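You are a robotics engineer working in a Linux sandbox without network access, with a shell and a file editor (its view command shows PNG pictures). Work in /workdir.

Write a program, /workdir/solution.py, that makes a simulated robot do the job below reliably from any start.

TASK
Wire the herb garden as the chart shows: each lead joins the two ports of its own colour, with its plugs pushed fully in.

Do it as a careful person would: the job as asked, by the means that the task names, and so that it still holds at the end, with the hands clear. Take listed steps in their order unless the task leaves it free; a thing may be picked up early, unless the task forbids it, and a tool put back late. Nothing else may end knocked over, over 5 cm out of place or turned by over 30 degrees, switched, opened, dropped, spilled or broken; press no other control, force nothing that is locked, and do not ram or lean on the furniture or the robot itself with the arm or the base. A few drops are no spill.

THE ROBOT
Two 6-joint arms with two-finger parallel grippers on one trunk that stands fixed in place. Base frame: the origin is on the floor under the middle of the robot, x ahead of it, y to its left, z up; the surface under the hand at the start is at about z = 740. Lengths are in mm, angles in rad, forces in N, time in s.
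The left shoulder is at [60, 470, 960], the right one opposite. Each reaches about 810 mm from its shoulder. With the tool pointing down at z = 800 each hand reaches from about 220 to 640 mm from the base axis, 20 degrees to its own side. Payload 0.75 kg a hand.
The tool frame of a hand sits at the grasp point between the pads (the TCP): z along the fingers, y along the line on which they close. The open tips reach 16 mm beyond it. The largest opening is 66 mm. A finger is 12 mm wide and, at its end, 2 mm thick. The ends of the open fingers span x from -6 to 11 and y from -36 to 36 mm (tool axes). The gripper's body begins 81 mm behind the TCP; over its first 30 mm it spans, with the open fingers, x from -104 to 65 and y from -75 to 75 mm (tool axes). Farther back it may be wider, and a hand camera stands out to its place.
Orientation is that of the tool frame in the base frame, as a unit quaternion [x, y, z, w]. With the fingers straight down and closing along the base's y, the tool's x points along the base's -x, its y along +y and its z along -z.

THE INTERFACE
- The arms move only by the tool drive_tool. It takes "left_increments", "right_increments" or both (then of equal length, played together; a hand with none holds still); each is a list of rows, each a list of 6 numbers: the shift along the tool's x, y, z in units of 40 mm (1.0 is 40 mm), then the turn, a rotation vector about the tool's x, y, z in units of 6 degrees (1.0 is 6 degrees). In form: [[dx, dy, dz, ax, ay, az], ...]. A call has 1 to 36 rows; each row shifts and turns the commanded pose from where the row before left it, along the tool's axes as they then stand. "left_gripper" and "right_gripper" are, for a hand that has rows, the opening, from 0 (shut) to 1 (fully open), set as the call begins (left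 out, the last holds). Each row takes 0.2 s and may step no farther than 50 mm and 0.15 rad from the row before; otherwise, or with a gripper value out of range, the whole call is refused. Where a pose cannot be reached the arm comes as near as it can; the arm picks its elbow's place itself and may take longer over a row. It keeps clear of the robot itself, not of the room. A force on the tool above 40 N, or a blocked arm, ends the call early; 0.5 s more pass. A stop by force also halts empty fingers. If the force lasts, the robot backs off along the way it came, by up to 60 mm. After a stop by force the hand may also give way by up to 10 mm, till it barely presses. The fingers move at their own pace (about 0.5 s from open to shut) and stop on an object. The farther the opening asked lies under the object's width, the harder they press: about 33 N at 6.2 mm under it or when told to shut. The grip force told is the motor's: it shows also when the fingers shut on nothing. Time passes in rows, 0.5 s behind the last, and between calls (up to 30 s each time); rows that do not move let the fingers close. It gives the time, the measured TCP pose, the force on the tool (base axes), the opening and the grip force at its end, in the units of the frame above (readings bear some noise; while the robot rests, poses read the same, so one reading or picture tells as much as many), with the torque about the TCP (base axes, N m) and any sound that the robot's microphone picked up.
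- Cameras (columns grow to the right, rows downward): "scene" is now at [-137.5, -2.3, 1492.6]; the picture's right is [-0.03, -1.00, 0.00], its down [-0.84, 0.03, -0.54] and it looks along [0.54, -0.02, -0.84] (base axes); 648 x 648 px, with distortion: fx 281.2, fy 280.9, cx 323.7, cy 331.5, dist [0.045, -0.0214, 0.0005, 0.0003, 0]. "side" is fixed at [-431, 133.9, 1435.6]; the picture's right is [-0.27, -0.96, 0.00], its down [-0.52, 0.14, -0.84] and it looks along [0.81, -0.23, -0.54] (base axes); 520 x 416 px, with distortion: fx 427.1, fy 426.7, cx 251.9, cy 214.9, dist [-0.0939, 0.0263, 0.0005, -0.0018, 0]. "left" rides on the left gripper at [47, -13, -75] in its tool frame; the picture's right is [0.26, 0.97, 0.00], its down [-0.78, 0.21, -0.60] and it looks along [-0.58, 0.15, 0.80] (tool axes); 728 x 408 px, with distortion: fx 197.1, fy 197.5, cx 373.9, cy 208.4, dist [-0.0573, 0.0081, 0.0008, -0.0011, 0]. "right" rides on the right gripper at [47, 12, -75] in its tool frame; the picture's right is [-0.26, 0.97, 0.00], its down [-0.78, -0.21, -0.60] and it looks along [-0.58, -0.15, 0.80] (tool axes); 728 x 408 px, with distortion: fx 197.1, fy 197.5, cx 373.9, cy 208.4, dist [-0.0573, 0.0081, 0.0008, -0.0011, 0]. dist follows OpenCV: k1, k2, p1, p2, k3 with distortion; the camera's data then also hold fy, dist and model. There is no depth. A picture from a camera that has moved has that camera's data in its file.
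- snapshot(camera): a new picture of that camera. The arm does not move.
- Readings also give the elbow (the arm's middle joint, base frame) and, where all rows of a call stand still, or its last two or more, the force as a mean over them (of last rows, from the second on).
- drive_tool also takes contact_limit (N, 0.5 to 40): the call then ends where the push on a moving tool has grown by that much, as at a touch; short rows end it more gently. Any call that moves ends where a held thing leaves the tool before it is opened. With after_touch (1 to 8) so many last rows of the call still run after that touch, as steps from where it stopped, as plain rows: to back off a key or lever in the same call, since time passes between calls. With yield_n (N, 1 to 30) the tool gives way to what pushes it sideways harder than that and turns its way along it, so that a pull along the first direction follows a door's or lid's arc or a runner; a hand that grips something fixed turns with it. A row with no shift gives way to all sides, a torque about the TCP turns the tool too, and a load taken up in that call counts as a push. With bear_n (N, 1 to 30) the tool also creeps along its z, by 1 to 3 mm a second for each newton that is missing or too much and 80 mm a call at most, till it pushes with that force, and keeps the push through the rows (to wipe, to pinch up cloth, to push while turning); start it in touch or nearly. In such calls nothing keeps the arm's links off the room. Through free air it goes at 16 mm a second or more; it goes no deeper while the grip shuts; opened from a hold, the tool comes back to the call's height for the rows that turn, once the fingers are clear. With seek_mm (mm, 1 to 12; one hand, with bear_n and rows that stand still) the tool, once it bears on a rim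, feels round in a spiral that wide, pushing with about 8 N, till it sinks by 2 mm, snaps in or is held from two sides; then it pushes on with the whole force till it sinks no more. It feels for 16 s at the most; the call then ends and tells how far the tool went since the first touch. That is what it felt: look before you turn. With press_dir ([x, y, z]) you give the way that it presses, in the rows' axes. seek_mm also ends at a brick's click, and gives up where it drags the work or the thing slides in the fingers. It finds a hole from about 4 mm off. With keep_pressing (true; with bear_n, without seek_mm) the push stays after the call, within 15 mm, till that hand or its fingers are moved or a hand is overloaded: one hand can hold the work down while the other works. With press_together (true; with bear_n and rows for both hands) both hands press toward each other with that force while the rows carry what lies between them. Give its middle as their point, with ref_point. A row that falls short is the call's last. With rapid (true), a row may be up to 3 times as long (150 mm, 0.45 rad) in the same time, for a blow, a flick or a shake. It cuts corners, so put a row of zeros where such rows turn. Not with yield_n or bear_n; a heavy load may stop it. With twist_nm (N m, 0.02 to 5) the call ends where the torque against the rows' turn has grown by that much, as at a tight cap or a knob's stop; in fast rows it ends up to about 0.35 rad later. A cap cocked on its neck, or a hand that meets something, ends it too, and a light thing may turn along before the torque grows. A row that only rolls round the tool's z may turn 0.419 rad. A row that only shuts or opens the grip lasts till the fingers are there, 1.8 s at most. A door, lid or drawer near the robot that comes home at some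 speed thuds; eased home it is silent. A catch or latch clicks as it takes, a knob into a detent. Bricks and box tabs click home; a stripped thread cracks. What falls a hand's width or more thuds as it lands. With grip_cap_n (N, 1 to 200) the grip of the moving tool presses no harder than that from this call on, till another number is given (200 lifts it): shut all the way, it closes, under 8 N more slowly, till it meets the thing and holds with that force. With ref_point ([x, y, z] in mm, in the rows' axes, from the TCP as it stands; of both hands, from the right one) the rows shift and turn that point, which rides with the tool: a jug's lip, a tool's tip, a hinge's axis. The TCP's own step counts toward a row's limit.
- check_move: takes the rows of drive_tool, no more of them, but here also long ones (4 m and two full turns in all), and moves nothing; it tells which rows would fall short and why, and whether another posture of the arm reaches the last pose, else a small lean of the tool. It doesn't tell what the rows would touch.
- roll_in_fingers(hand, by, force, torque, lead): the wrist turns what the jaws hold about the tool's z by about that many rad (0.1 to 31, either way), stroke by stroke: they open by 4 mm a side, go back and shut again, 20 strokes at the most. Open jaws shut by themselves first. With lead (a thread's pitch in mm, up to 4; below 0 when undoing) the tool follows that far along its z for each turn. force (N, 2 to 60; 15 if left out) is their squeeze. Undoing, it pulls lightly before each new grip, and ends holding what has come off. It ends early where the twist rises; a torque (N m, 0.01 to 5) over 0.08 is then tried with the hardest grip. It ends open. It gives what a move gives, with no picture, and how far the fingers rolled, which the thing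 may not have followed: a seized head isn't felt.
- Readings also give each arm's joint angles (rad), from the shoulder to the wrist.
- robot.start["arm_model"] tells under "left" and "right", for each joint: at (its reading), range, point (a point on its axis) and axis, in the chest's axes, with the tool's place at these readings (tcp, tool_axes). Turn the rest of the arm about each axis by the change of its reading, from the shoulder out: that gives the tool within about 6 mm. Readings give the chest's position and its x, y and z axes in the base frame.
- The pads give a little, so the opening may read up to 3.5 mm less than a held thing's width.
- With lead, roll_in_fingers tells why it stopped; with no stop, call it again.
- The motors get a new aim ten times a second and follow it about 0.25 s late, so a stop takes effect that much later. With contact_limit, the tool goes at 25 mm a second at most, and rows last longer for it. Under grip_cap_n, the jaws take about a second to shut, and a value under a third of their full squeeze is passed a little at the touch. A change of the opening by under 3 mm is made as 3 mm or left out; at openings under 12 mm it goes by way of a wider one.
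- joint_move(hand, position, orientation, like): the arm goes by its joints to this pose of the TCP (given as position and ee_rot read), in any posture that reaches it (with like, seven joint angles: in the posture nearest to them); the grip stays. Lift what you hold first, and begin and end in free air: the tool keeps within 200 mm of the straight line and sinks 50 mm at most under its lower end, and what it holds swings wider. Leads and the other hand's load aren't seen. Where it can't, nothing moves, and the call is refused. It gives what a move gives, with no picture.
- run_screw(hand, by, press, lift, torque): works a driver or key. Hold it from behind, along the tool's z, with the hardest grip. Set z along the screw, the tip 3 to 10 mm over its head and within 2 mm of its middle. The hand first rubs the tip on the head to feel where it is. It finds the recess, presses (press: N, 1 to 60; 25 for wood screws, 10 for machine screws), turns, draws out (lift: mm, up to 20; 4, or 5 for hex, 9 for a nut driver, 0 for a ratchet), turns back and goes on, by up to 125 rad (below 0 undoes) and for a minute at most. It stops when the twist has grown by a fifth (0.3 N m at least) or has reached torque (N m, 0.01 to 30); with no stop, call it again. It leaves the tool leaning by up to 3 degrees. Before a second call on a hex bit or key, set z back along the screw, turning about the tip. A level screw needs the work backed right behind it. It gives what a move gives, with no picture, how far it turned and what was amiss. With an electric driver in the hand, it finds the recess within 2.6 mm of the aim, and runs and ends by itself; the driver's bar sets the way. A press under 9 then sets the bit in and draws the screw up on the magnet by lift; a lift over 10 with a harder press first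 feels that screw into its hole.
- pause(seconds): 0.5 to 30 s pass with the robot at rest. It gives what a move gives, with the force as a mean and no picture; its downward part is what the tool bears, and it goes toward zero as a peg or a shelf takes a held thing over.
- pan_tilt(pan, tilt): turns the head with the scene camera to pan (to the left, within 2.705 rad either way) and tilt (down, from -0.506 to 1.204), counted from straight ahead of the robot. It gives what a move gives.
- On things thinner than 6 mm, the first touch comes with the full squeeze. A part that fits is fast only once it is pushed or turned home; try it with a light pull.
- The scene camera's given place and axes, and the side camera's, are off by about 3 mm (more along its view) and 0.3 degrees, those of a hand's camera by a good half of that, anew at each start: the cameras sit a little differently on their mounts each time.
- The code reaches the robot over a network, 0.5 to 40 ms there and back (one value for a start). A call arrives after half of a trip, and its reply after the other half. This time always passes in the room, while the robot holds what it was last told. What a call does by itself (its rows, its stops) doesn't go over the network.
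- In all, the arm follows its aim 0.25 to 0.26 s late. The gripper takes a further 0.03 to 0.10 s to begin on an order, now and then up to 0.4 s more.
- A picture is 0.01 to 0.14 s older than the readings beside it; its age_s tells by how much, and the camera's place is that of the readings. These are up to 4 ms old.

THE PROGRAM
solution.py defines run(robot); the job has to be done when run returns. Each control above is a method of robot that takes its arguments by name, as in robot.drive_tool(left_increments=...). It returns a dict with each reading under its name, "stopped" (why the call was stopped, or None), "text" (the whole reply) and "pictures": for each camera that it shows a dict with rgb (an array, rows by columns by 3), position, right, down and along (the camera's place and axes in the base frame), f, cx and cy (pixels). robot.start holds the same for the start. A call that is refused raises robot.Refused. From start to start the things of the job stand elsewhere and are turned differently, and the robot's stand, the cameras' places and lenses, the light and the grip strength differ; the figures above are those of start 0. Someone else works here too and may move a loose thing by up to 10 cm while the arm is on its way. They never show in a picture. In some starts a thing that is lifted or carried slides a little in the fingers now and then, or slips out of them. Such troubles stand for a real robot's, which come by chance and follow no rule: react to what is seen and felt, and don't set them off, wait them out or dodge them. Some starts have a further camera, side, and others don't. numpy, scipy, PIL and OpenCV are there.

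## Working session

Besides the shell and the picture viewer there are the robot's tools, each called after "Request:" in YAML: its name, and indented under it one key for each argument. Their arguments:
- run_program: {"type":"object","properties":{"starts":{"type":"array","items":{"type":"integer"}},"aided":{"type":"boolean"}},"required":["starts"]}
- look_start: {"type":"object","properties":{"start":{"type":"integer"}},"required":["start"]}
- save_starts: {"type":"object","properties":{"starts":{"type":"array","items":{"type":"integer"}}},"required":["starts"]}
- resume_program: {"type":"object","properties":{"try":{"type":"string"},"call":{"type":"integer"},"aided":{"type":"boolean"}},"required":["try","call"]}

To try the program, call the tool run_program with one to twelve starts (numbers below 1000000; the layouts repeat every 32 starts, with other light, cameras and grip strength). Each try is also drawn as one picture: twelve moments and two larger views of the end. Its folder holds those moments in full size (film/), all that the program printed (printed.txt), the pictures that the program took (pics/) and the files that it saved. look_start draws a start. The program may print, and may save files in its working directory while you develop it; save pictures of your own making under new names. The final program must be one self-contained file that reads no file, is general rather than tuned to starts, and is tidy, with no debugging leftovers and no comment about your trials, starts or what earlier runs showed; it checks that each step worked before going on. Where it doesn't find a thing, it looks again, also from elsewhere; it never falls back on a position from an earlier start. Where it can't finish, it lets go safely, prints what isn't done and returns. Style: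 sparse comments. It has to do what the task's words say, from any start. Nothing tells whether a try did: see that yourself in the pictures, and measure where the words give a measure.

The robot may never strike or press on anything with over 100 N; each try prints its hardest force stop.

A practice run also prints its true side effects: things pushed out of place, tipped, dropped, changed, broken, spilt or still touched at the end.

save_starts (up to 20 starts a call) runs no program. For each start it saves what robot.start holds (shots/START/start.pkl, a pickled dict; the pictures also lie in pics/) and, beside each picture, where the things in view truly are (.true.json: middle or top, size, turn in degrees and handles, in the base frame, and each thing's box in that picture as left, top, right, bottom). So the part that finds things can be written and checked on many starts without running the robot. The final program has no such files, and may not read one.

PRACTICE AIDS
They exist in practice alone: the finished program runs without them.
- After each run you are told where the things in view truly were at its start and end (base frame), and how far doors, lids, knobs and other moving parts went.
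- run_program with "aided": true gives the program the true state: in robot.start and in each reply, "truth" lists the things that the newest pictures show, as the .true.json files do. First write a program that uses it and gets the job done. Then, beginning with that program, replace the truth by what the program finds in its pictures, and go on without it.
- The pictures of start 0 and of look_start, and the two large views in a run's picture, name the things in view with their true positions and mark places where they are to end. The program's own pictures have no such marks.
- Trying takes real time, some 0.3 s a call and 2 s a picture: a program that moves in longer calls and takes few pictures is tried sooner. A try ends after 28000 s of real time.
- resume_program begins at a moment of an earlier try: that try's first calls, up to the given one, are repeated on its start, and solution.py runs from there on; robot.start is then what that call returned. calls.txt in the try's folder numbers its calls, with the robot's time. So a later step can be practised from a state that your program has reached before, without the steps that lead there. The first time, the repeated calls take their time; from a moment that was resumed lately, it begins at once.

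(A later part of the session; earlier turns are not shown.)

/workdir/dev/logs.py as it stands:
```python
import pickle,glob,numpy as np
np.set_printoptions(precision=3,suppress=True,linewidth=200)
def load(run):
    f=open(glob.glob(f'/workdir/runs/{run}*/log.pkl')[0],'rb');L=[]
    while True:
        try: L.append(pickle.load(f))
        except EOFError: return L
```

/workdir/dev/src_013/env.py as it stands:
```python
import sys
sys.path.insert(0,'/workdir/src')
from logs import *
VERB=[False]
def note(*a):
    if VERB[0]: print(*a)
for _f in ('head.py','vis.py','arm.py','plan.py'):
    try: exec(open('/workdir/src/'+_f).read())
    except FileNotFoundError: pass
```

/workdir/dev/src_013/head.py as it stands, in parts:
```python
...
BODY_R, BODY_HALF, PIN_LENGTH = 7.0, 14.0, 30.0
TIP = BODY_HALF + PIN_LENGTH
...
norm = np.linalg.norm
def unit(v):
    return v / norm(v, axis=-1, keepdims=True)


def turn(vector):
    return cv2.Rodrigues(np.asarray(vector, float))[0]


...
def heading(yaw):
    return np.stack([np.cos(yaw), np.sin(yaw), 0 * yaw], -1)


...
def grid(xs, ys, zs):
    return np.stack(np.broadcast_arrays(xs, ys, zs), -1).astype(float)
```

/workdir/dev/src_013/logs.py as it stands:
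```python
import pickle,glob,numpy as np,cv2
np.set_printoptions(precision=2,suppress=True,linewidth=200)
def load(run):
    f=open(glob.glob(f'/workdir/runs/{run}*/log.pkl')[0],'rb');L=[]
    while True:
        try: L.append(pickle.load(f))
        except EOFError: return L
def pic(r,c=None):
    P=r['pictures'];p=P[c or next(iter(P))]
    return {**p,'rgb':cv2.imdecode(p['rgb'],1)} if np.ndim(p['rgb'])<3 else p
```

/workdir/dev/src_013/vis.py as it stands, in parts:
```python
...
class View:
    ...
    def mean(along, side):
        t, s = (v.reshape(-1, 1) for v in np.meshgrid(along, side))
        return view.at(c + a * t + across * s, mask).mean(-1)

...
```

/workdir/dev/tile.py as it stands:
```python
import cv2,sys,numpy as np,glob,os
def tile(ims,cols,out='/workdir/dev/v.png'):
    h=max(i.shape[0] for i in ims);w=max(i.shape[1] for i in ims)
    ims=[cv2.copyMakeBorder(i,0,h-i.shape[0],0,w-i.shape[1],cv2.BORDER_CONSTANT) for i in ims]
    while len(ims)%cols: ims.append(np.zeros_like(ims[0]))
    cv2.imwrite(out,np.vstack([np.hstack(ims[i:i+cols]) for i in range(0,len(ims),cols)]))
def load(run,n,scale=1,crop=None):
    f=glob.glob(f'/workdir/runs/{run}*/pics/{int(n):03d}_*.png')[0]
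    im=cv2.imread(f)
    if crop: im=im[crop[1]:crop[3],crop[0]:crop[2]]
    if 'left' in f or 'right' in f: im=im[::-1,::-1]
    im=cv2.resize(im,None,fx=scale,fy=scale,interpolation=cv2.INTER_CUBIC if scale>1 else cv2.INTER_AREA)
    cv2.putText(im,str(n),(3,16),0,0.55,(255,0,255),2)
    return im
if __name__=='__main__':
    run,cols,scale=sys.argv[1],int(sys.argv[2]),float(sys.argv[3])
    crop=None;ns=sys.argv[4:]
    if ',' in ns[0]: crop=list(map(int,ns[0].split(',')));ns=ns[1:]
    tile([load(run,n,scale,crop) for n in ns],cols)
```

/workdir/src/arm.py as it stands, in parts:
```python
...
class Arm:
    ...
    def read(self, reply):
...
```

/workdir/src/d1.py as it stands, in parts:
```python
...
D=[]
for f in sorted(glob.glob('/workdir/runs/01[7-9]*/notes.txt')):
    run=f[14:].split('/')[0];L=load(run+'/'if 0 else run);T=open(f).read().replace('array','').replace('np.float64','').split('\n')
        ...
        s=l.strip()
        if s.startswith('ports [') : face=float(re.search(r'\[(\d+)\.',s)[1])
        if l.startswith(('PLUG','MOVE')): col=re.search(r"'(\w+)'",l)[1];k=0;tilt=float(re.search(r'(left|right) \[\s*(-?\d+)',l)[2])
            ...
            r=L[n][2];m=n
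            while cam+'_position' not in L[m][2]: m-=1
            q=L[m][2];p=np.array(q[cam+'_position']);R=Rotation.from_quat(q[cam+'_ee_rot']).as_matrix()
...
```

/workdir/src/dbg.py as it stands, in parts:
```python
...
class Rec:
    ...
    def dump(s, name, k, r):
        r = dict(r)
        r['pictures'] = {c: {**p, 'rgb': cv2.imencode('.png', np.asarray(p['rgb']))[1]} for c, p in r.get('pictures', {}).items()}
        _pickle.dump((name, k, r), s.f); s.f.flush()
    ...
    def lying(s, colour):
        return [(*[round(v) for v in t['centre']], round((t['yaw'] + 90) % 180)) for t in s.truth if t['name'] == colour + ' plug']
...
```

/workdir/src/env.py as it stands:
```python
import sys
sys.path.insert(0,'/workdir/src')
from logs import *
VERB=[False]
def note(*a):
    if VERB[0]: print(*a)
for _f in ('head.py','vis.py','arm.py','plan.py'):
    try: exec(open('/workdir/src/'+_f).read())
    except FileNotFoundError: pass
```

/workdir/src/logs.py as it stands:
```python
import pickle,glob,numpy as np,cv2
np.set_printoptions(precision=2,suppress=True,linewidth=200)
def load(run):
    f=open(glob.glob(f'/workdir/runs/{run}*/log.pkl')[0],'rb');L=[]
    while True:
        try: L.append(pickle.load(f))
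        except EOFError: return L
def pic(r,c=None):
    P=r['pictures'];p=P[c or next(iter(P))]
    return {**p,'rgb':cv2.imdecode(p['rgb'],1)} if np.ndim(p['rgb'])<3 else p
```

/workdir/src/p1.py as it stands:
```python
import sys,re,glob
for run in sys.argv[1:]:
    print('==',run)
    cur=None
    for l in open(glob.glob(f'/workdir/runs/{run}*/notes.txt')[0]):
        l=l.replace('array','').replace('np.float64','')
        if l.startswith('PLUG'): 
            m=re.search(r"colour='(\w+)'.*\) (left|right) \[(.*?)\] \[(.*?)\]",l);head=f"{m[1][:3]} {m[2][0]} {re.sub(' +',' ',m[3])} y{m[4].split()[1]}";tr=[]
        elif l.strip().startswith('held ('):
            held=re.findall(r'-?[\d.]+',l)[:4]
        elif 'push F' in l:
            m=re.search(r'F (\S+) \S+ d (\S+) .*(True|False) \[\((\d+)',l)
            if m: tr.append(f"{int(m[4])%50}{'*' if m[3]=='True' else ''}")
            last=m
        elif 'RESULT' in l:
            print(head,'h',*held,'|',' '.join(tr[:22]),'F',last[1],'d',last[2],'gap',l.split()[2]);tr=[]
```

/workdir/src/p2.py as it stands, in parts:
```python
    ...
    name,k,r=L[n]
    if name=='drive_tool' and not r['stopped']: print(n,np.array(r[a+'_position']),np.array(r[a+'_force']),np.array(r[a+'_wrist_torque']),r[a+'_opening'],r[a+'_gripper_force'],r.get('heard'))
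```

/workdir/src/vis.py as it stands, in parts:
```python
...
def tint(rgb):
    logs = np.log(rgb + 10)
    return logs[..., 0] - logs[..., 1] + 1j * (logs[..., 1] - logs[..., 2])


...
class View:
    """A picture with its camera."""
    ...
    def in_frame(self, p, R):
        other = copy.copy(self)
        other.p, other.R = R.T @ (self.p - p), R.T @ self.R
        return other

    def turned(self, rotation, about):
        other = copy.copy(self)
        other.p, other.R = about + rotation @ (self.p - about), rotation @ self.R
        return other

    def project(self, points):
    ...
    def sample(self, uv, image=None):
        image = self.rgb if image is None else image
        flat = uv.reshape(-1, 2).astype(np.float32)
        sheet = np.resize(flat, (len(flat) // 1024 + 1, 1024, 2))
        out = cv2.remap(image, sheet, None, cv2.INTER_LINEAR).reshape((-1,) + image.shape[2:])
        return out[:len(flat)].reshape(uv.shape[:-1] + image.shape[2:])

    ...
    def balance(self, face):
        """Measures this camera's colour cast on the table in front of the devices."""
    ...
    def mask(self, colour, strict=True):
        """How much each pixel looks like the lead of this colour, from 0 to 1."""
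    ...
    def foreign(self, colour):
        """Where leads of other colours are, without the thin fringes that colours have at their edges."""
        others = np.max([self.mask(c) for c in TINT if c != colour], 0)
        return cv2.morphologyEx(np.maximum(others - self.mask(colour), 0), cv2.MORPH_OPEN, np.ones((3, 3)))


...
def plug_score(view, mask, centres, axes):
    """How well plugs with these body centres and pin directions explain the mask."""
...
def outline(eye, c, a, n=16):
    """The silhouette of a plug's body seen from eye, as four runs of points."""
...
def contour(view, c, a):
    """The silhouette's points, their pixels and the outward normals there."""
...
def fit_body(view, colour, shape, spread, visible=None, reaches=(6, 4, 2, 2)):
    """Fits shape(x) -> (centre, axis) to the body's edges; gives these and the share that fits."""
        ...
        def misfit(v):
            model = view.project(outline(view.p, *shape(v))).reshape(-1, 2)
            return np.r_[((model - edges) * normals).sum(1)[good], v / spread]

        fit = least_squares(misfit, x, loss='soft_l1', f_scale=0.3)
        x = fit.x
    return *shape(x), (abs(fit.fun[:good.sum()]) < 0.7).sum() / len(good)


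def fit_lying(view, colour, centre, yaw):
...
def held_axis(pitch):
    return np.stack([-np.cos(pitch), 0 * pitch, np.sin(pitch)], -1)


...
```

View /workdir/dev/v.png

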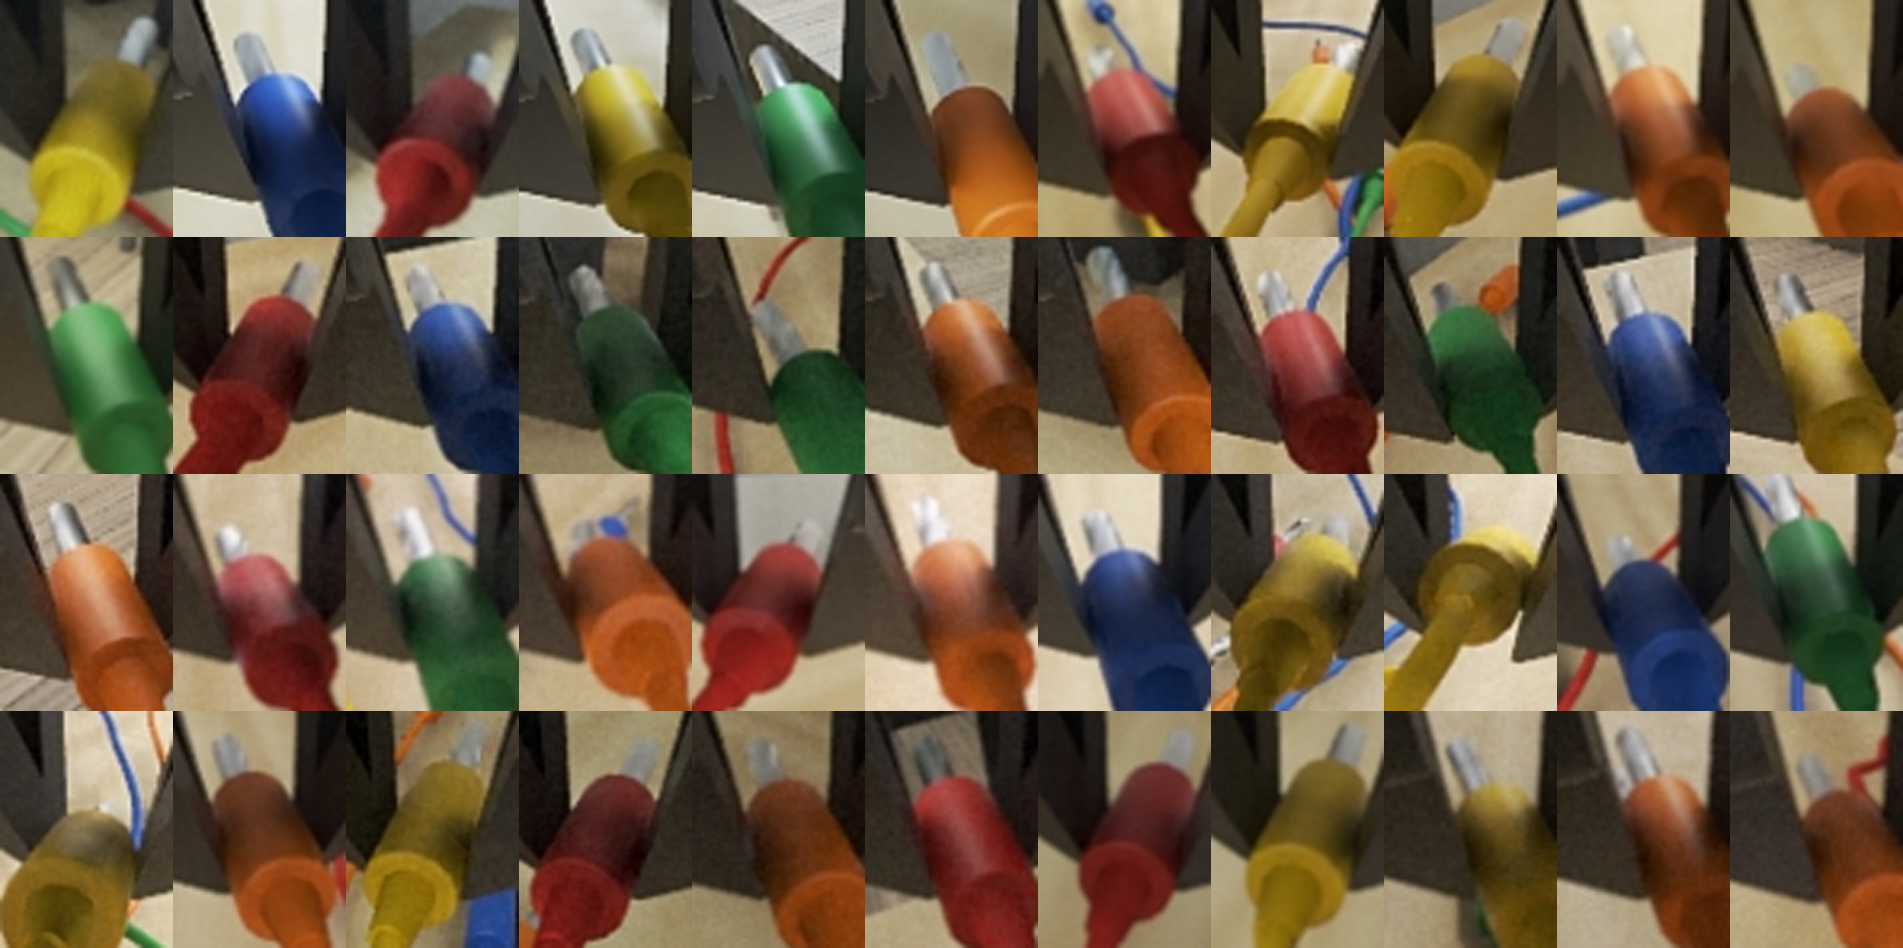

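```bash
cd /workdir/src; cat > d3.py <<'E'
from env import *
D=pickle.load(open('/workdir/dev/held.pkl','rb'))
for d in D:
    Rt=d['skew']@d['R'];ps=np.radians(np.arange(-10,90,0.1));z=(held_axis(ps)@Rt.T)[:,2]
    d['pitch']=np.degrees(ps[abs(z-np.sin(np.radians(d['truth']['tilt']-90))).argmin()])
    d['view']=View({**d['pic'],'rgb':cv2.imdecode(d['pic']['rgb'],1)},d['wood']).in_frame(d['p'],d['R'])
if __name__=='__main__':
    for k in (0,1):
        e=np.array([d['fit'][3]-d['pitch'] for d in D if d['k']==k and d['fit']]);print(k,np.percentile(e,[2,5,16,50,84,95,98]))
    print(np.sort([b['pitch']-a['pitch'] for a,b in zip(D,D[1:]) if a['k']==0 and b['k']==1]).round(1))
    print(np.sort([a['pitch']-a['tilt'] for a in D if a['k']==0]).round())
E
python3 d3.py
```

```text
0 [-2.58 -2.09 -1.02  1.2   2.74  6.02  8.16]
1 [-8.93 -6.08 -1.6   0.3   3.18  6.62 22.61]
[-3.9 -3.6 -3.4 -3.1 -2.9 -2.8 -2.  -1.8 -1.7 -1.7 -1.5 -1.5 -1.4 -1.4 -1.4 -1.3 -1.2 -1.2 -1.2 -1.2 -1.1 -0.8 -0.8 -0.7 -0.7 -0.5 -0.5 -0.4 -0.4 -0.4 -0.4 -0.3 -0.3 -0.2  0.   0.1  0.2  0.2  0.2
  0.2  0.2  0.3  0.3  0.4  0.4  0.4  0.5  0.5  0.5  0.5  0.5  0.6  0.6  0.6  0.6  0.6  0.8  0.9  0.9  1.   1.   1.   1.1  1.1  1.1  1.1  1.1  1.1  1.2  1.3  1.4  1.5  1.6  1.9  2.1  2.1  2.3  2.8
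  3.   3.2  3.3  5.1  9.2 11.2 15.1]
[-32.  -8.  -4.  -2.  -1.  -1.  -1.  -1.  -1.  -1.  -1.  -1.  -1.  -1.  -1.  -1.  -1.  -0.  -0.  -0.  -0.  -0.  -0.  -0.  -0.  -0.  -0.  -0.  -0.  -0.  -0.  -0.  -0.  -0.  -0.  -0.  -0.  -0.  -0.
  -0.  -0.  -0.  -0.  -0.  -0.  -0.  -0.   0.   0.   0.   0.   0.   0.   0.   0.   0.   0.   0.   0.   0.   0.   0.   0.   0.   0.   1.   1.   1.   1.   1.   1.   2.   2.   2.   2.   2.   3.   3.
   3.   8.   8.  10.  10.  12.  13.  14.  19.  20.]
```

```bash
cd /workdir/src; cat > d4.py <<'E'
from d3 import *
def pin_end(view, c, a):
    return view.project((c + TIP * a + PIN_R * unit(np.cross(a, np.cross(view.p - c, a))))[None])[0]
PIN_R=2.0
def find_pin(view, c, a, W=0.25, prior=12):
    up = unit(np.cross(a, np.cross(view.p - c, a)))
    root, rim, end = view.project(np.array([c, c + BODY_HALF * a + BODY_R * up, c + TIP * a + PIN_R * up]))
    way = unit(view.project((c + TIP * a)[None])[0] - root)
    s, side = np.arange(-14, 14.1, 0.25), np.arange(-2.4, 2.5, 0.8)
    rgb = view.sample(end + (s[:, None] - side ** 2 / 8)[..., None] * way + side[:, None] * way[::-1] * [1, -1])
    z = tint(rgb)
    total = np.cumsum(np.stack([z.real, z.imag, W * np.log(rgb.mean(-1) + 10)], -1), 0)
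    step = norm(2 * total[12:-12] - total[:-24] - total[24:], axis=-1).mean(1) / 12
    s = s[12:-12]
    score = step * np.exp(-(s / prior) ** 2) * (s + (end - rim) @ way > 4.5)
    k = score.argmax()
    return end + s[k] * way, way, step[k], s[k]
def refit(view,c,a,px,way):
    # keep the rear, turn till the end matches
    p0=np.arctan2(a[2],-a[0]);ps=p0+np.radians(np.arange(-25,25,0.1));piv=c-5*a
    e=np.array([(pin_end(view,piv+5*held_axis(p),held_axis(p))-px)@way for p in ps]);p=ps[abs(e).argmin()]
    return piv+5*held_axis(p),p
if __name__=='__main__':
  for W in (0.1,0.25,0.5):
    for k in (0,1):
        E=[]
        for d in D:
            if d['k']!=k or not d['fit']: continue
            c=np.array(d['fit'][:3]);a=held_axis(np.radians(d['fit'][3]));px,way,st,s=find_pin(d['view'],c,a,W)
            c2,p=refit(d['view'],c,a,px,way);E.append((np.degrees(p)-d['pitch'],d['fit'][3]-d['pitch'],st,d['pitch'],d['n'],int(d['run'][-1])))
        E=np.array(E);print(W,k,np.percentile(E[:,0],[2,5,16,50,84,95,98]),np.percentile(E[:,2],[5,50,95]))
        if W==0.25 and k==0: print(E[abs(E[:,0]-np.median(E[:,0]))>2.5])
E
python3 d4.py
```

```text
0.1 0 [-7.33 -5.72 -2.4  -0.4   0.8   3.8  11.03] [0.07 0.13 0.36]
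0.1 1 [-14.02 -11.68  -4.16  -1.2    0.     3.6   13.36] [0.13 0.25 0.64]
0.25 0 [-7.33 -5.9  -2.72 -0.4   0.8   3.87 11.03] [0.08 0.15 0.36]
[[  3.8    6.4    0.22  29.4  267.     0.  ]
 [-10.4   -1.2    0.43  29.9  837.     0.  ]
 [ -3.1   -0.8    0.19  29.4   97.     1.  ]
 [  3.9    3.4    0.11  37.7  191.     1.  ]
 [ 10.5    4.9    0.21  29.7  509.     1.  ]
 [ -5.2    1.     0.3   30.   198.     2.  ]
 [ -4.5    2.     0.45  30.3  411.     2.  ]
 [ -3.4   -0.6    0.24  29.   763.     2.  ]
 [ 11.7    8.6    0.02  29.6  459.     4.  ]
 [ 10.8    8.     0.33  30.4  561.     4.  ]
 [ -7.3    1.5    0.27  40.4  282.     5.  ]
 [ -6.7    1.8    0.37  49.3  365.     5.  ]
 [ -5.9    4.5    0.22  50.   402.     5.  ]
 [ -7.4   -7.8    0.32  49.1  857.     5.  ]
 [ -5.9   -1.2    0.25  30.3  674.     6.  ]
 [  2.3    4.2    0.16  26.2  248.     7.  ]
 [ -2.9   -0.8    0.12  30.2  307.     7.  ]
 [ -4.5   -2.5    0.09  29.8  470.     7.  ]
 [ -3.3   -2.8    0.1   30.8  548.     7.  ]
 [ 14.    14.7    0.34  29.5  595.     7.  ]]
0.25 1 [-14.02 -11.68  -4.14  -1.2    0.     1.98  10.53] [0.2  0.3  0.64]
0.5 0 [-6.83 -5.65 -2.81 -0.55  0.8   3.28 10.58] [0.1  0.16 0.48]
0.5 1 [-11.89 -10.8   -4.75  -1.2    0.     2.34  10.53] [0.24 0.41 0.66]
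```

```bash
cd /workdir/src; cat > d5.py <<'E'
from d4 import *
sys.path.append('../dev')
from tile import tile
def show(d,c,a,px=None,S=4.4):
    v=d['view'];x,y=v.project(np.array([[0,0,18.]]))[0].astype(int);x0,y0=x-27,y-34
    im=cv2.resize(np.uint8(v.rgb[y0:y0+74,x0:x0+54,::-1]),None,fx=S,fy=S,interpolation=cv2.INTER_CUBIC)
    for u in contour(v,c,a)[1]: cv2.circle(im,tuple(int(q) for q in (u-[x0,y0]+.5)*S),1,(255,255,255),-1)
    if px is not None: cv2.circle(im,tuple(int(q) for q in (px-[x0,y0]+.5)*S),3,(255,0,255),-1)
    im=np.ascontiguousarray(im[::-1,::-1]);cv2.putText(im,'%d %.0f/%.0f'%(d['n'],np.degrees(np.arctan2(a[2],-a[0])),d['pitch']),(3,16),0,0.55,(255,255,0),2);return im
if __name__=='__main__':
    ims=[]
    for d in D:
        if d['k']>1 or not d['fit']: continue
        c=np.array(d['fit'][:3]);a=held_axis(np.radians(d['fit'][3]));px,way,st,s=find_pin(d['view'],c,a)
        if (d['k']==0 and abs(np.degrees(refit(d['view'],c,a,px,way)[1])-d['pitch'])>3.7) or (d['k']==1 and abs(d['fit'][3]-d['pitch'])>6): ims.append(show(d,c,a,px))
    tile(ims,8)
E
python3 d5.py
```

```text
(no output)
```

View /workdir/dev/v.png

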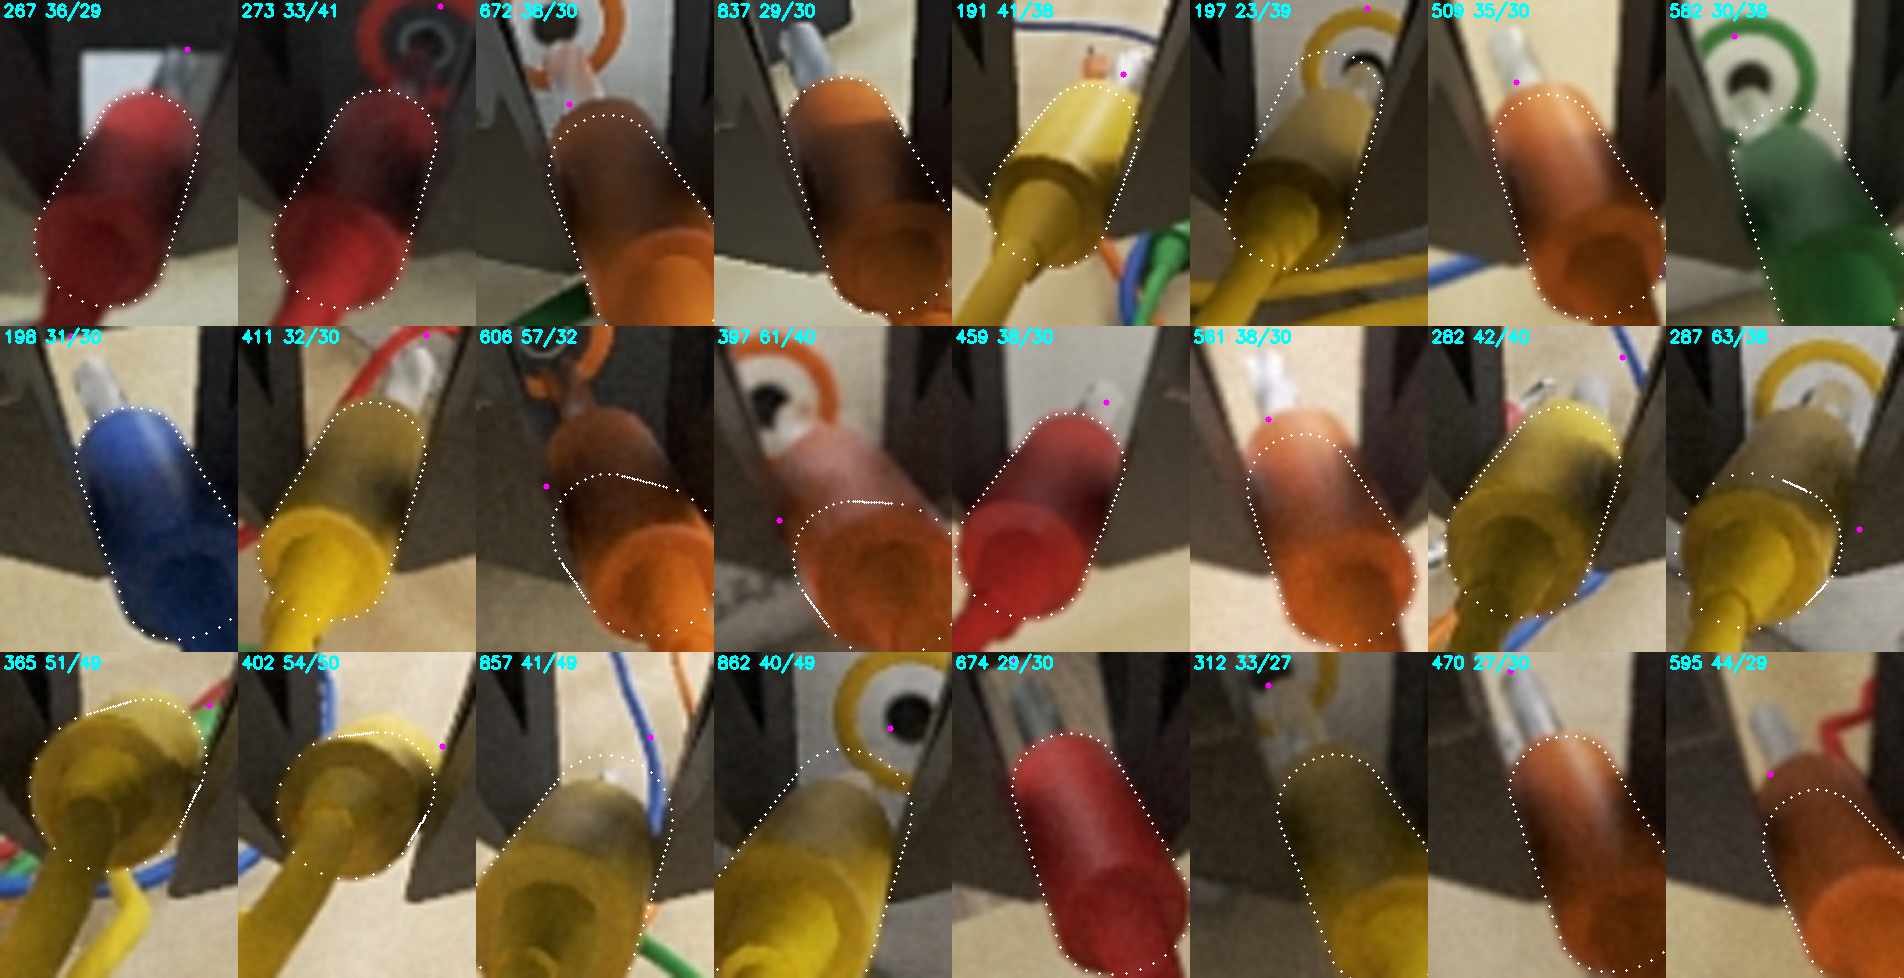

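```bash
cd /workdir/src; cat > d6.py <<'E'
from d3 import *
PIN_R=2.75
def front_edges(view, logs, rear, pitch, P):
    a = held_axis(pitch)
    c = rear + BODY_HALF * a
    up = unit(np.cross(a, np.cross(view.p - c, a)))
    across = np.cross(a, up)
    angle = np.linspace(-1.2, 1.2, 11)[:, None]
    arc = np.cos(angle) * up + np.sin(angle) * across
    rim, end = view.project(c + BODY_HALF * a + BODY_R * arc), view.project(c + TIP * a + P['r'] * arc)
    way = unit(np.diff(view.project(np.array([c, c + TIP * a])), axis=0)[0])
    def edge(uv, normals):
        d = view.sample(uv + P['w'] * normals, logs) - view.sample(uv - P['w'] * normals, logs)
        return np.tanh(norm(d, axis=-1) / P['s'])
    def normals(uv): return unit(np.gradient(uv, axis=0)[:, ::-1] * [1, -1])
    s_rim = edge(rim, normals(rim)).mean()
    showing = (end[5] - rim[5]) @ way
    s_end = edge(end, normals(end)).mean()
    beyond = view.project(c + TIP * a + P['r'] * arc * 0.6)+ 3.0*way
    s_bey = edge(beyond, normals(end)).mean()
    return s_rim, s_end, s_bey, showing
def features(view,P):
    lg=np.log(cv2.GaussianBlur(view.rgb,(0,0),0.6)+10);m=lg.mean(-1,keepdims=True)
    return (lg-m)*P['c']+m
def scan(d,P,prior):
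    v=d['view'];c=np.array(d['fit'][:3]);rear=c-BODY_HALF*held_axis(np.radians(d['fit'][3]));F=features(v,P)
    ps=np.arange(10,58,0.5);S=np.array([front_edges(v,F,rear,np.radians(p),P) for p in ps])
    vis=np.clip((S[:,3]-1)/3,0,1)
    sc=S[:,0]+P['e']*(vis*(S[:,1]-P['b']*S[:,2])+(1-vis)*0.3)-P['p']*np.log1p(((ps-prior)/5)**2)
    return ps[sc.argmax()]
if __name__=='__main__':
  base=dict(r=2.2,w=1.25,s=0.4,c=3,e=1,b=0.5,p=0.1)
  rng=np.random.default_rng(0)
  for ch in [{},dict(s=0.2),dict(s=0.8),dict(c=1.5),dict(c=5,s=0.6),dict(b=0),dict(b=1),dict(p=0),dict(p=0.2),dict(e=0),dict(e=2)]:
    P={**base,**ch};out=[]
    for k in (0,1):
        rng=np.random.default_rng(0)
        E=np.array([scan(d,P,d['pitch']+rng.normal()*4)-d['pitch'] for d in D if d['k']==k and d['fit'] and d['pitch']>10]);out.append(np.percentile(E,[2,5,16,50,84,95,98]).round(1))
    print(ch,*out)
E
time python3 d6.py
```

```text
{} [-4.5 -3.7 -2.1 -0.6  0.6  5.4  8.8] [-12.2 -10.   -3.8  -1.5  -0.1   1.6   7.1]
{'s': 0.2} [-5.  -3.8 -2.4 -1.   0.1  2.7  7. ] [-13.1 -10.4  -3.5  -1.6   0.9   3.3   7.1]
{'s': 0.8} [-5.2 -3.8 -2.  -0.2  1.1  8.1 11.2] [-12.9 -10.8  -4.3  -1.6  -0.3   0.6   1. ]
{'c': 1.5} [-6.  -4.7 -2.1 -0.3  1.6  9.4 10.9] [-11.   -7.3  -4.1  -1.6  -0.1   0.8   3.4]
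{'c': 5, 's': 0.6} [-4.2 -3.3 -2.1 -0.5  0.6  6.3  9.4] [-12.2  -6.8  -3.8  -1.4  -0.1   3.    7.1]
{'b': 0} [-4.6 -2.6 -1.6  0.   2.1 10.6 12.7] [-5.1 -2.9 -2.1 -0.7  0.9  1.9  3.3]
{'b': 1} [-4.7 -3.7 -2.3 -0.8  0.5  3.4  7. ] [-13.8 -13.1  -5.4  -2.   -0.6   3.7   7.1]
{'p': 0} [-9.7 -3.9 -2.1 -0.7  0.6  6.6  9.7] [-19.7 -15.1  -6.8  -2.1  -0.6   0.6  10.9]
{'p': 0.2} [-6.  -4.7 -2.3 -0.7  0.6  5.4  8.8] [-8.9 -5.4 -3.2 -1.3  0.4  3.3  7.1]
{'e': 0} [-3.1 -2.2 -0.9  0.4  2.6  3.8  4.3] [-4.5 -2.8 -1.5  0.   1.6  2.9  3.2]
{'e': 2} [-7.4 -5.5 -2.5 -0.5  6.7 10.8 11.7] [-15.  -13.5  -6.6  -2.   -0.6   6.4  11.1]
real	1m45.634s
user	1m37.305s
sys	0m5.849s
```

```bash
cd /workdir/src; cat > d7.py <<'E'
from d6 import *
def fit_rear(view,colour,centre,pitch,sp):
    g = np.arange(-12, 12.1, 1.5)
    centres = centre + grid(g[:, None, None], np.arange(-2, 2.1, 1)[:, None], g).reshape(-1, 1, 3)
    pitches = pitch + np.radians([-6,0,6])
    score = plug_score(view, view.mask(colour) + view.foreign(colour) / 2, centres, held_axis(pitches))
    score -= 0.012 * norm(centres - centre, axis=-1) + 0.3 * abs(pitches - pitch)
    i, j = np.unravel_index(score.argmax(), score.shape)
    return centres[i,0]-BODY_HALF*held_axis(pitches[j])
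def refit(view,colour,rear,pitch,reaches,front):
    a=held_axis(pitch)
    def visible(points, a):
        along, side = points @ a, points[:, 1] * np.sign(view.p[1])
        return ~((side > 2) & (along > -8)) & ~((along < -13) & (abs(side) < 4.5)) & (along<front)
    fit=fit_body(view,colour,lambda x:(rear+x+BODY_HALF*a,a),np.array([8,2,6]),visible,reaches)
    return rear if fit is None else fit[0]-BODY_HALF*a
def scan2(v,F,rear,P,prior,e,pw,sig,lo,hi):
    ps=np.arange(lo,hi,0.5);S=np.array([front_edges(v,F,rear,np.radians(p),P) for p in ps])
    vis=np.clip((S[:,3]-1)/3,0,1)
    sc=S[:,0]+e*(vis*(S[:,1]-P['b']*S[:,2])+(1-vis)*0.3)-pw*np.log1p(((ps-prior)/sig)**2)
    return ps[sc.argmax()]
if __name__=='__main__':
    P=dict(r=2.2,w=1.25,s=0.5,c=3,b=0.3)
    for k in (0,1):
        rng=np.random.default_rng(0);E=[]
        for d in D:
            if d['k']!=k or not d['fit'] or d['pitch']<10: continue
            v=d['view'];F=features(v,P);prior=d['pitch']+rng.normal()*4
            c=np.array(d['fit'][:3]);rear=c-BODY_HALF*held_axis(np.radians(d['fit'][3]))
            p1=scan2(v,F,rear,P,prior,0,0.1,5,10,58)
            p1b=scan2(v,F,rear,P,p1,1,0.15,2,p1-4,p1+4.1)
            rear2=refit(v,d['col'],rear,np.radians(p1),(3,2,2),13)
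            p2=scan2(v,F,rear2,P,prior,0,0.1,5,10,58)
            p3=scan2(v,F,rear2,P,p2,1,0.15,2,p2-4,p2+4.1)
            E.append(np.array([d['fit'][3],p1,p1b,p2,p3])-d['pitch'])
        print(k);print(np.percentile(E,[0,2,5,16,50,84,95,98,100],axis=0).T.round(1))
E
time python3 d7.py
```

```text
0
[[-7.8 -2.6 -2.1 -1.   1.2  2.7  5.2  8.2 14.7]
 [-4.3 -2.6 -2.  -0.9  0.5  2.5  3.3  4.7  7.9]
 [-4.8 -3.4 -2.5 -1.8 -0.3  1.   2.6  5.6  7.9]
 [-4.3 -2.7 -2.2 -1.4  0.6  2.7  4.   4.2  7.9]
 [-4.8 -3.1 -2.4 -1.8 -0.2  1.1  2.1  3.7  7.9]]
1
[[-15.3  -8.9  -6.1  -1.6   0.3   3.2   6.6  22.6  25.3]
 [-10.   -5.7  -2.5  -1.4   0.    1.5   2.7   3.2   7.2]
 [-11.5  -6.2  -3.9  -1.9  -1.    0.5   1.7   2.4   7.7]
 [ -5.6  -4.9  -3.9  -1.7   0.    1.6   2.4   2.5   2.9]
 [ -6.6  -5.1  -4.   -2.   -1.    0.9   1.4   1.7   2.1]]
real	0m28.338s
user	0m25.864s
sys	0m1.823s
```

```bash
cd /workdir/src; cat > p6.py <<'E'
import re,glob,numpy as np,sys
np.set_printoptions(precision=1,suppress=True,linewidth=200)
R=[]
for f in sorted(glob.glob('/workdir/runs/%s*/notes.txt'%sys.argv[1])):
    T=open(f).read().replace('array','').replace('np.float64','').split('\n');tr=None
    for l in T:
        s=l.strip()
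        if s.startswith('aim 8'):
            v=list(map(float,re.findall(r'-?\d+\.?\d*',l)));tr=[(8+v[1],v[10]%50 if len(v)>10 else -1)]
        if s.startswith('push F') and tr:
            m=re.search(r'F (\S+) \S+ d (\S+) .*(True|False) \[\((\d+)',l)
            if m: tr.append((float(m[2]),int(m[4])%50))
        if s.startswith('RESULT') and tr:
            if len(tr)>3: R.append((tr[2][0],f[14:24],np.array(tr[:5]).T.ravel(),s[:60]))
            tr=None
R.sort(key=lambda r:r[0])
for r in R[:10]+[r for r in R[10:] if r[2][7]<30]: print(*r[1:])
E
python3 p6.py 017; python3 p1.py 017_start2 017_start1 | awk '$NF>2.5 || $NF=="None"' | cut -c1-170
```

```text
017_start4 [ 3.6  4.7  6.2 11.1 20.8 23.  23.  25.  29.  37. ] RESULT orange 13.35 False [(485, -88, 780, 20, 139)] t 603.0
017_start2 [ 5.3  6.1  8.2 13.2 21.  21.  21.  22.  26.  32. ] RESULT green None False [] t 411.50
017_start2 [ 4.3  6.3  8.3 10.7 14.6 24.  25.  27.  29.  31. ] RESULT orange None False [(495, -434, 787, 2, 153)] t 919.40
017_start2 [ 4.2  7.2 10.2 13.4 14.8 30.  33.  36.  39.  40. ] RESULT green 10.40 False [(490, -134, 782, 96, 91)] t 703.10
017_start0 [ 6.5 10.1 11.2 13.  15.7 29.  33.  34.  36.  38. ] RESULT yellow 2.06 False [(451, 65, 782, 90, 90)] t 118.00
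017_start3 [ 5.4  9.9 11.7 14.8 16.9 27.  31.  33.  36.  38. ] RESULT orange 3.86 False [(547, -142, 782, 87, 89)] t 1079.3
017_start6 [ 5.1  9.3 11.9 14.2 16.  28.  32.  34.  36.  38. ] RESULT orange 1.48 True [(501, -480, 782, 90, 90)] t 1072.30
017_start6 [ 5.1  9.5 12.6 17.4 18.1 27.  32.  35.  39.  40. ] RESULT green 0.73 True [(501, -184, 782, 92, 90)] t 242.90
017_start6 [ 6.7 10.1 12.9 15.9 17.8 30.  33.  36.  39.  41. ] RESULT red 1.73 True [(501, 250, 782, 90, 90)] t 515.30
017_start5 [ 7.  10.5 13.  15.4 17.2 29.  33.  35.  37.  39. ] RESULT yellow 2.06 False [(501, 165, 782, 90, 90)] t 615.70
017_start1 [ 7.1 12.3 22.6 33.5 44.  20.  23.  29.  36.  41. ] RESULT yellow None False [] t 300.90
gre r 30. 0. 0. y-244. h -1.9 -3.5 14.8 44.6 | 21 22 26 32 38 44 F 9.00 d 37.44 gap None
gre r 30. 0. 0. y-134. h 18.7 -3. 12.2 22.6 | 33 36 39 40 41 41 41 40 40 40 40 40 40 40 40 40 F 33 d 16.37 gap 10.40
ora r  30. 0. -12. y-434. h 8.4 -2. 14.1 57.1 | 25 27 29 31 35 38 43 47 47 47 47 47 46 47 46 47 46 47 46 46 47 47 F 33 d 35.51 gap None
yel l  37. 15. -18. y36. h -5.6 0.7 22.7 23.4 | 23 29 36 41 F 6.00 d 44.03 gap None
ora r  30. 0. -18. y-426. h 4.4 -1.7 15.3 31.5 | 33 37 39 40 41 42 44 46 0* 1* 1* F 21.00 d 34.03 gap 2.90
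```

```bash
cd /workdir/src; cat > d8.py <<'E'
# dataset of lying pictures
from env import *
import re,sys
D=[]
num=lambda s:list(map(float,re.findall(r'-?\d+\.?\d*',s)))
for f in sorted(glob.glob('/workdir/runs/01[7-9]*/notes.txt')):
    run=f[14:].split('/')[0];L=load(run);T=open(f).read().replace('array','').replace('np.float64','').split('\n')
    skew={'left':np.eye(3),'right':np.eye(3)};wood={};cur=[]
    def pose(n,cam):
        while cam+'_position' not in L[n][2]: n-=1
        q=L[n][2];return np.array(q[cam+'_position']),Rotation.from_quat(q[cam+'_ee_rot']).as_matrix(),q
    for l in T:
        s=l.strip()
        if s.startswith('ports [') : face=float(re.search(r'\[(\d+)\.',s)[1])
        if l.startswith(('PLUG','MOVE')): col=re.search(r"'(\w+)'",l)[1];cur=[];seen=-1
        if s.startswith('pic'):
            n,cam=int(s.split()[1]),s.split()[2]
            if cam!='scene' and cam not in wood: wood[cam]=View(pic(L[n][2])).balance(face)
        if s.startswith('skew'): skew[cam]=turn(np.radians(num(s)))@skew[cam]
        if s.startswith('lying') and seen!=n:
            seen=n;v=num(s);p,R,q=pose(n,cam)
            tr=sorted([t for t in q['truth'] if t['name']==col+' plug'],key=lambda t:norm(np.array(v[1:4])-t['centre']))
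            cur.append(dict(run=run,n=n,k=len(cur),col=col,cam=cam,pic=L[n][2]['pictures'][cam],p=p,skew=skew[cam],wood=wood[cam],c0=np.array(v[1:4]),yaw0=np.radians(v[4]),fit=v[5:],truth=tr[0] if tr else None));D.append(cur[-1])
        if s.startswith('held (') and cur:
            m=n
            while not(L[m][0]=='drive_tool' and L[m][1].get(cam+'_gripper')==0): m-=1
            p,R,_=pose(m,cam);ref=p+skew[cam]@R@np.array(num(s)[:3])
            for d in cur: d['ref']=ref
            cur=[]
pickle.dump(D,open('/workdir/dev/lying.pkl','wb'));print(len(D))
for run in sorted({d['run'] for d in D}):
    for cam in ('left','right'): print(run,cam,np.array([d['ref'][2]-d['truth']['centre'][2] for d in D if d['k']==2 and 'ref' in d and d['run']==run and d['cam']==cam]).round(),'| fit',np.array([d['fit'][2]-d['ref'][2] for d in D if d['k']==2 and 'ref' in d and d['run']==run and d['cam']==cam]).round())
E
python3 d8.py
```

```text
359
017_start0 left [ 1. -2. -1.] | fit [-2. -3. -2.]
017_start0 right [-3. -4. -6. -4. -6. -2. -7. -6. -4.] | fit [-2. -5. -3. -0. -3. -2. -3. -2. -1.]
017_start1 left [-1.  4.  0. -2.] | fit [-2.  0. -1. -3.]
017_start1 right [-8. -8. -7.  2.  1. -1. -3.] | fit [-1. -3. -0. -3. -3. -4. -2.]
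017_start2 left [-1.  2.  1.] | fit [-3. -1. -1.]
017_start2 right [-1. -0.  1.  0. -8. -6.  1. -6. -0.] | fit [-3. -3. -3. -1. -0. -3. -2. -3. -3.]
017_start3 left [4. 1.] | fit [-1. -2.]
017_start3 right [ 7. -8.  5. -2. -5. 17.  4. -1. -1.] | fit [ -2.  -0.  -5.  -2.  -4. -16.  -0.  -2.  -5.]
017_start4 left [ 1. -0.] | fit [-1. -3.]
017_start4 right [-1. -3. -5. -3. -5. -4. -6. -6.] | fit [-0.  1. -3. -6. -3. -1.  3. -2.]
017_start5 left [-3.  4.  5.  2. -4.  5.  2.] | fit [-3. -2. -5. -2. -2. -4. -1.]
017_start5 right [-4. -3. -5. -6. -3. -3.] | fit [-4. -3. -1.  3.  0. -1.]
017_start6 left [0. 1.] | fit [-0. -2.]
017_start6 right [-6.  1. -7. -9.  0. -0. -2.] | fit [-5. -0. -4. -2. -2. -2.  0.]
017_start7 left [-5.  1.] | fit [-3. -2.]
017_start7 right [ -4. -10.  -3.  -4.  -4.  -4. -12.  -9.] | fit [-1. -2.  3. -2.  0. -2.  2. -3.]
```

```bash
cd /workdir/src; cp vis.py vis_017.py; cp job.py job_017.py; cp plan.py plan_017.py; python3 - <<'E'
s=open('vis.py').read()
s=s.replace("""            model = view.project(outline(view.p, *shape(v))).reshape(-1, 2)
            return np.r_[((model - edges) * normals).sum(1)[good], v / spread]

        fit = least_squares(misfit, x, loss='soft_l1', f_scale=0.3)
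        x = fit.x
    return *shape(x), (abs(fit.fun[:good.sum()]) < 0.7).sum() / len(good)
""","""            model = view.project(outline(view.p, *shape(v))).reshape(-1, 2)
            off = ((model - edges) * normals).sum(1)[good]
            return np.r_[off / (1 + (off / 0.6) ** 2) ** 0.25, v / spread]

        fit = least_squares(misfit, x)
        x = fit.x
    return *shape(x), (abs(fit.fun[:good.sum()]) < 0.57).sum() / len(good)
""")
open('vis.py','w').write(s)
E
cat > d9.py <<'E'
from env import *
D=pickle.load(open('/workdir/dev/lying.pkl','rb'))
for d in D: d['view']=View({**d['pic'],'rgb':cv2.imdecode(d['pic']['rgb'],1)},d['wood']).turned(d['skew'],d['p'])
def vis(points,a):
    along=points@a;return ~((abs(along)>13)&(abs(points@unit(np.cross(a,Z)))<3))
import sys
for zs,ps,V in ((10,6,None),(4,6,None),(2.5,6,None),(2.5,3,None),(4,6,vis)):
    E=[];z=None
    for d in D:
        if d['k']==0: z=745
        v=d['view'];c=v.p+(d['c0']-v.p)*(z-v.p[2])/(d['c0'][2]-v.p[2])
        def shape(x): return c + x[:3], unit(heading(d['yaw0'] + x[3] / 30) + Z * x[4] / 30)
        fit=fit_body(v,d['col'],shape,np.array([99,99,zs,99,ps]),V)
        v.masks={}
        if fit is None: continue
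        z=fit[0][2]
        if d['n']==645 and '6' in d['run'][-1]: print('645',fit)
        if 'ref' in d: E.append((d['k'],(fit[0]-d['ref'])@fit[1],fit[0][2]-d['ref'][2],np.degrees(np.arcsin(fit[1][2]))-(d['truth']['tilt']-90),fit[2],d['truth']['tilt']))
    E=np.array(E);print(zs,ps,V is not None)
    for k in (0,2): print('  ',k,*[np.percentile(E[E[:,0]==k,j],[0,5,50,95,100]).round(1) for j in (1,2,3)],np.percentile(E[E[:,0]==k,4],[0,5,50]))
    print('   tilted',E[(abs(E[:,5]-90)>5)&(E[:,0]==2)][:,[5,3]].ravel().round())
E
time python3 d9.py
```

```text
645 (array([ 330.38, -144.22,  723.93]), array([-0.57, -0.79, -0.22]), np.float64(0.46875))
10 6 False
   0 [-9.8 -3.1  1.   5.1  9.5] [-15.6  -6.   -2.9   1.6   3.8] [-6.4 -3.4  0.9  3.6  5.6] [0.41 0.58 0.91]
   2 [-10.5  -1.6   1.3   4.   11.3] [-15.6  -4.8  -2.    0.7   3.4] [-5.6 -3.   1.5  5.8  7.1] [0.41 0.56 0.84]
   tilted [82. -2. 82.  6. 77.  1. 80.  3. 80.  4. 71.  5. 72.  2. 78.  3. 97. -3.]
645 (array([ 331.94, -135.58,  740.76]), array([-0.46, -0.89, -0.01]), np.float64(0.453125))
4 6 False
   0 [-10.8  -5.    0.4   5.2  11. ] [-18.7  -5.7  -2.3   1.6   5.4] [-8.3 -4.4 -0.5  3.9  6.4] [0.41 0.57 0.9 ]
   2 [-10.4  -1.6   1.2   4.   11.1] [-16.   -4.7  -2.1   0.7   3.4] [-5.7 -2.7  1.5  5.8  7.2] [0.42 0.57 0.84]
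   tilted [82. -1. 82.  6. 77.  1. 80.  3. 80.  3. 71.  5. 72.  2. 78.  3. 97. -3.]
645 (array([ 331.93, -134.79,  743.38]), array([-0.45, -0.89, -0.03]), np.float64(0.390625))
2.5 6 False
   0 [-11.5  -6.3  -0.1   5.1  12.5] [-19.1  -6.3  -1.5   2.9   7.4] [-9.9 -6.2 -1.6  5.   9.4] [0.41 0.57 0.89]
   2 [-10.4  -1.8   1.1   3.9  10.9] [-17.2  -4.6  -2.    1.    3.4] [-8.1 -2.4  1.3  5.6  6.6] [0.45 0.57 0.84]
   tilted [82. -2. 82.  6. 77.  0. 80.  2. 80.  4. 71.  5. 72.  2. 78.  3. 97. -3.]
645 (array([ 333.63, -136.08,  743.06]), array([-0.64, -0.77, -0.04]), np.float64(0.453125))
2.5 3 False
   0 [-11.4  -5.7  -0.    5.   12.9] [-18.9  -6.6  -1.5   2.5   6.9] [-8.  -4.9 -1.   6.1 12.3] [0.41 0.54 0.89]
   2 [-10.6  -2.    1.2   4.1  11.4] [-16.8  -4.4  -2.    0.8   3.2] [-4.2 -2.7  1.3  4.7  7. ] [0.45 0.58 0.83]
   tilted [82. -1. 82.  6. 77.  2. 80.  3. 80.  5. 71.  7. 72.  4. 78.  4. 97. -4.]
645 (array([ 332.4, -134. ,  742.9]), array([-0.47, -0.89,  0.01]), np.float64(0.390625))
4 6 True
   0 [-11.1  -5.    0.5   5.2  11.3] [-18.6  -5.9  -2.3   1.8   5.3] [-8.8 -4.2 -0.5  3.9  6.3] [0.31 0.5  0.83]
   2 [-10.4  -1.5   1.2   4.   11. ] [-15.8  -5.   -2.    0.7   3.4] [-5.9 -3.4  1.   5.5  6.2] [0.34 0.52 0.78]
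   tilted [82. -2. 82.  6. 77.  0. 80.  3. 80.  3. 71.  4. 72.  2. 78.  3. 97. -4.]
real	2m50.347s
user	2m14.412s
sys	0m25.027s
```

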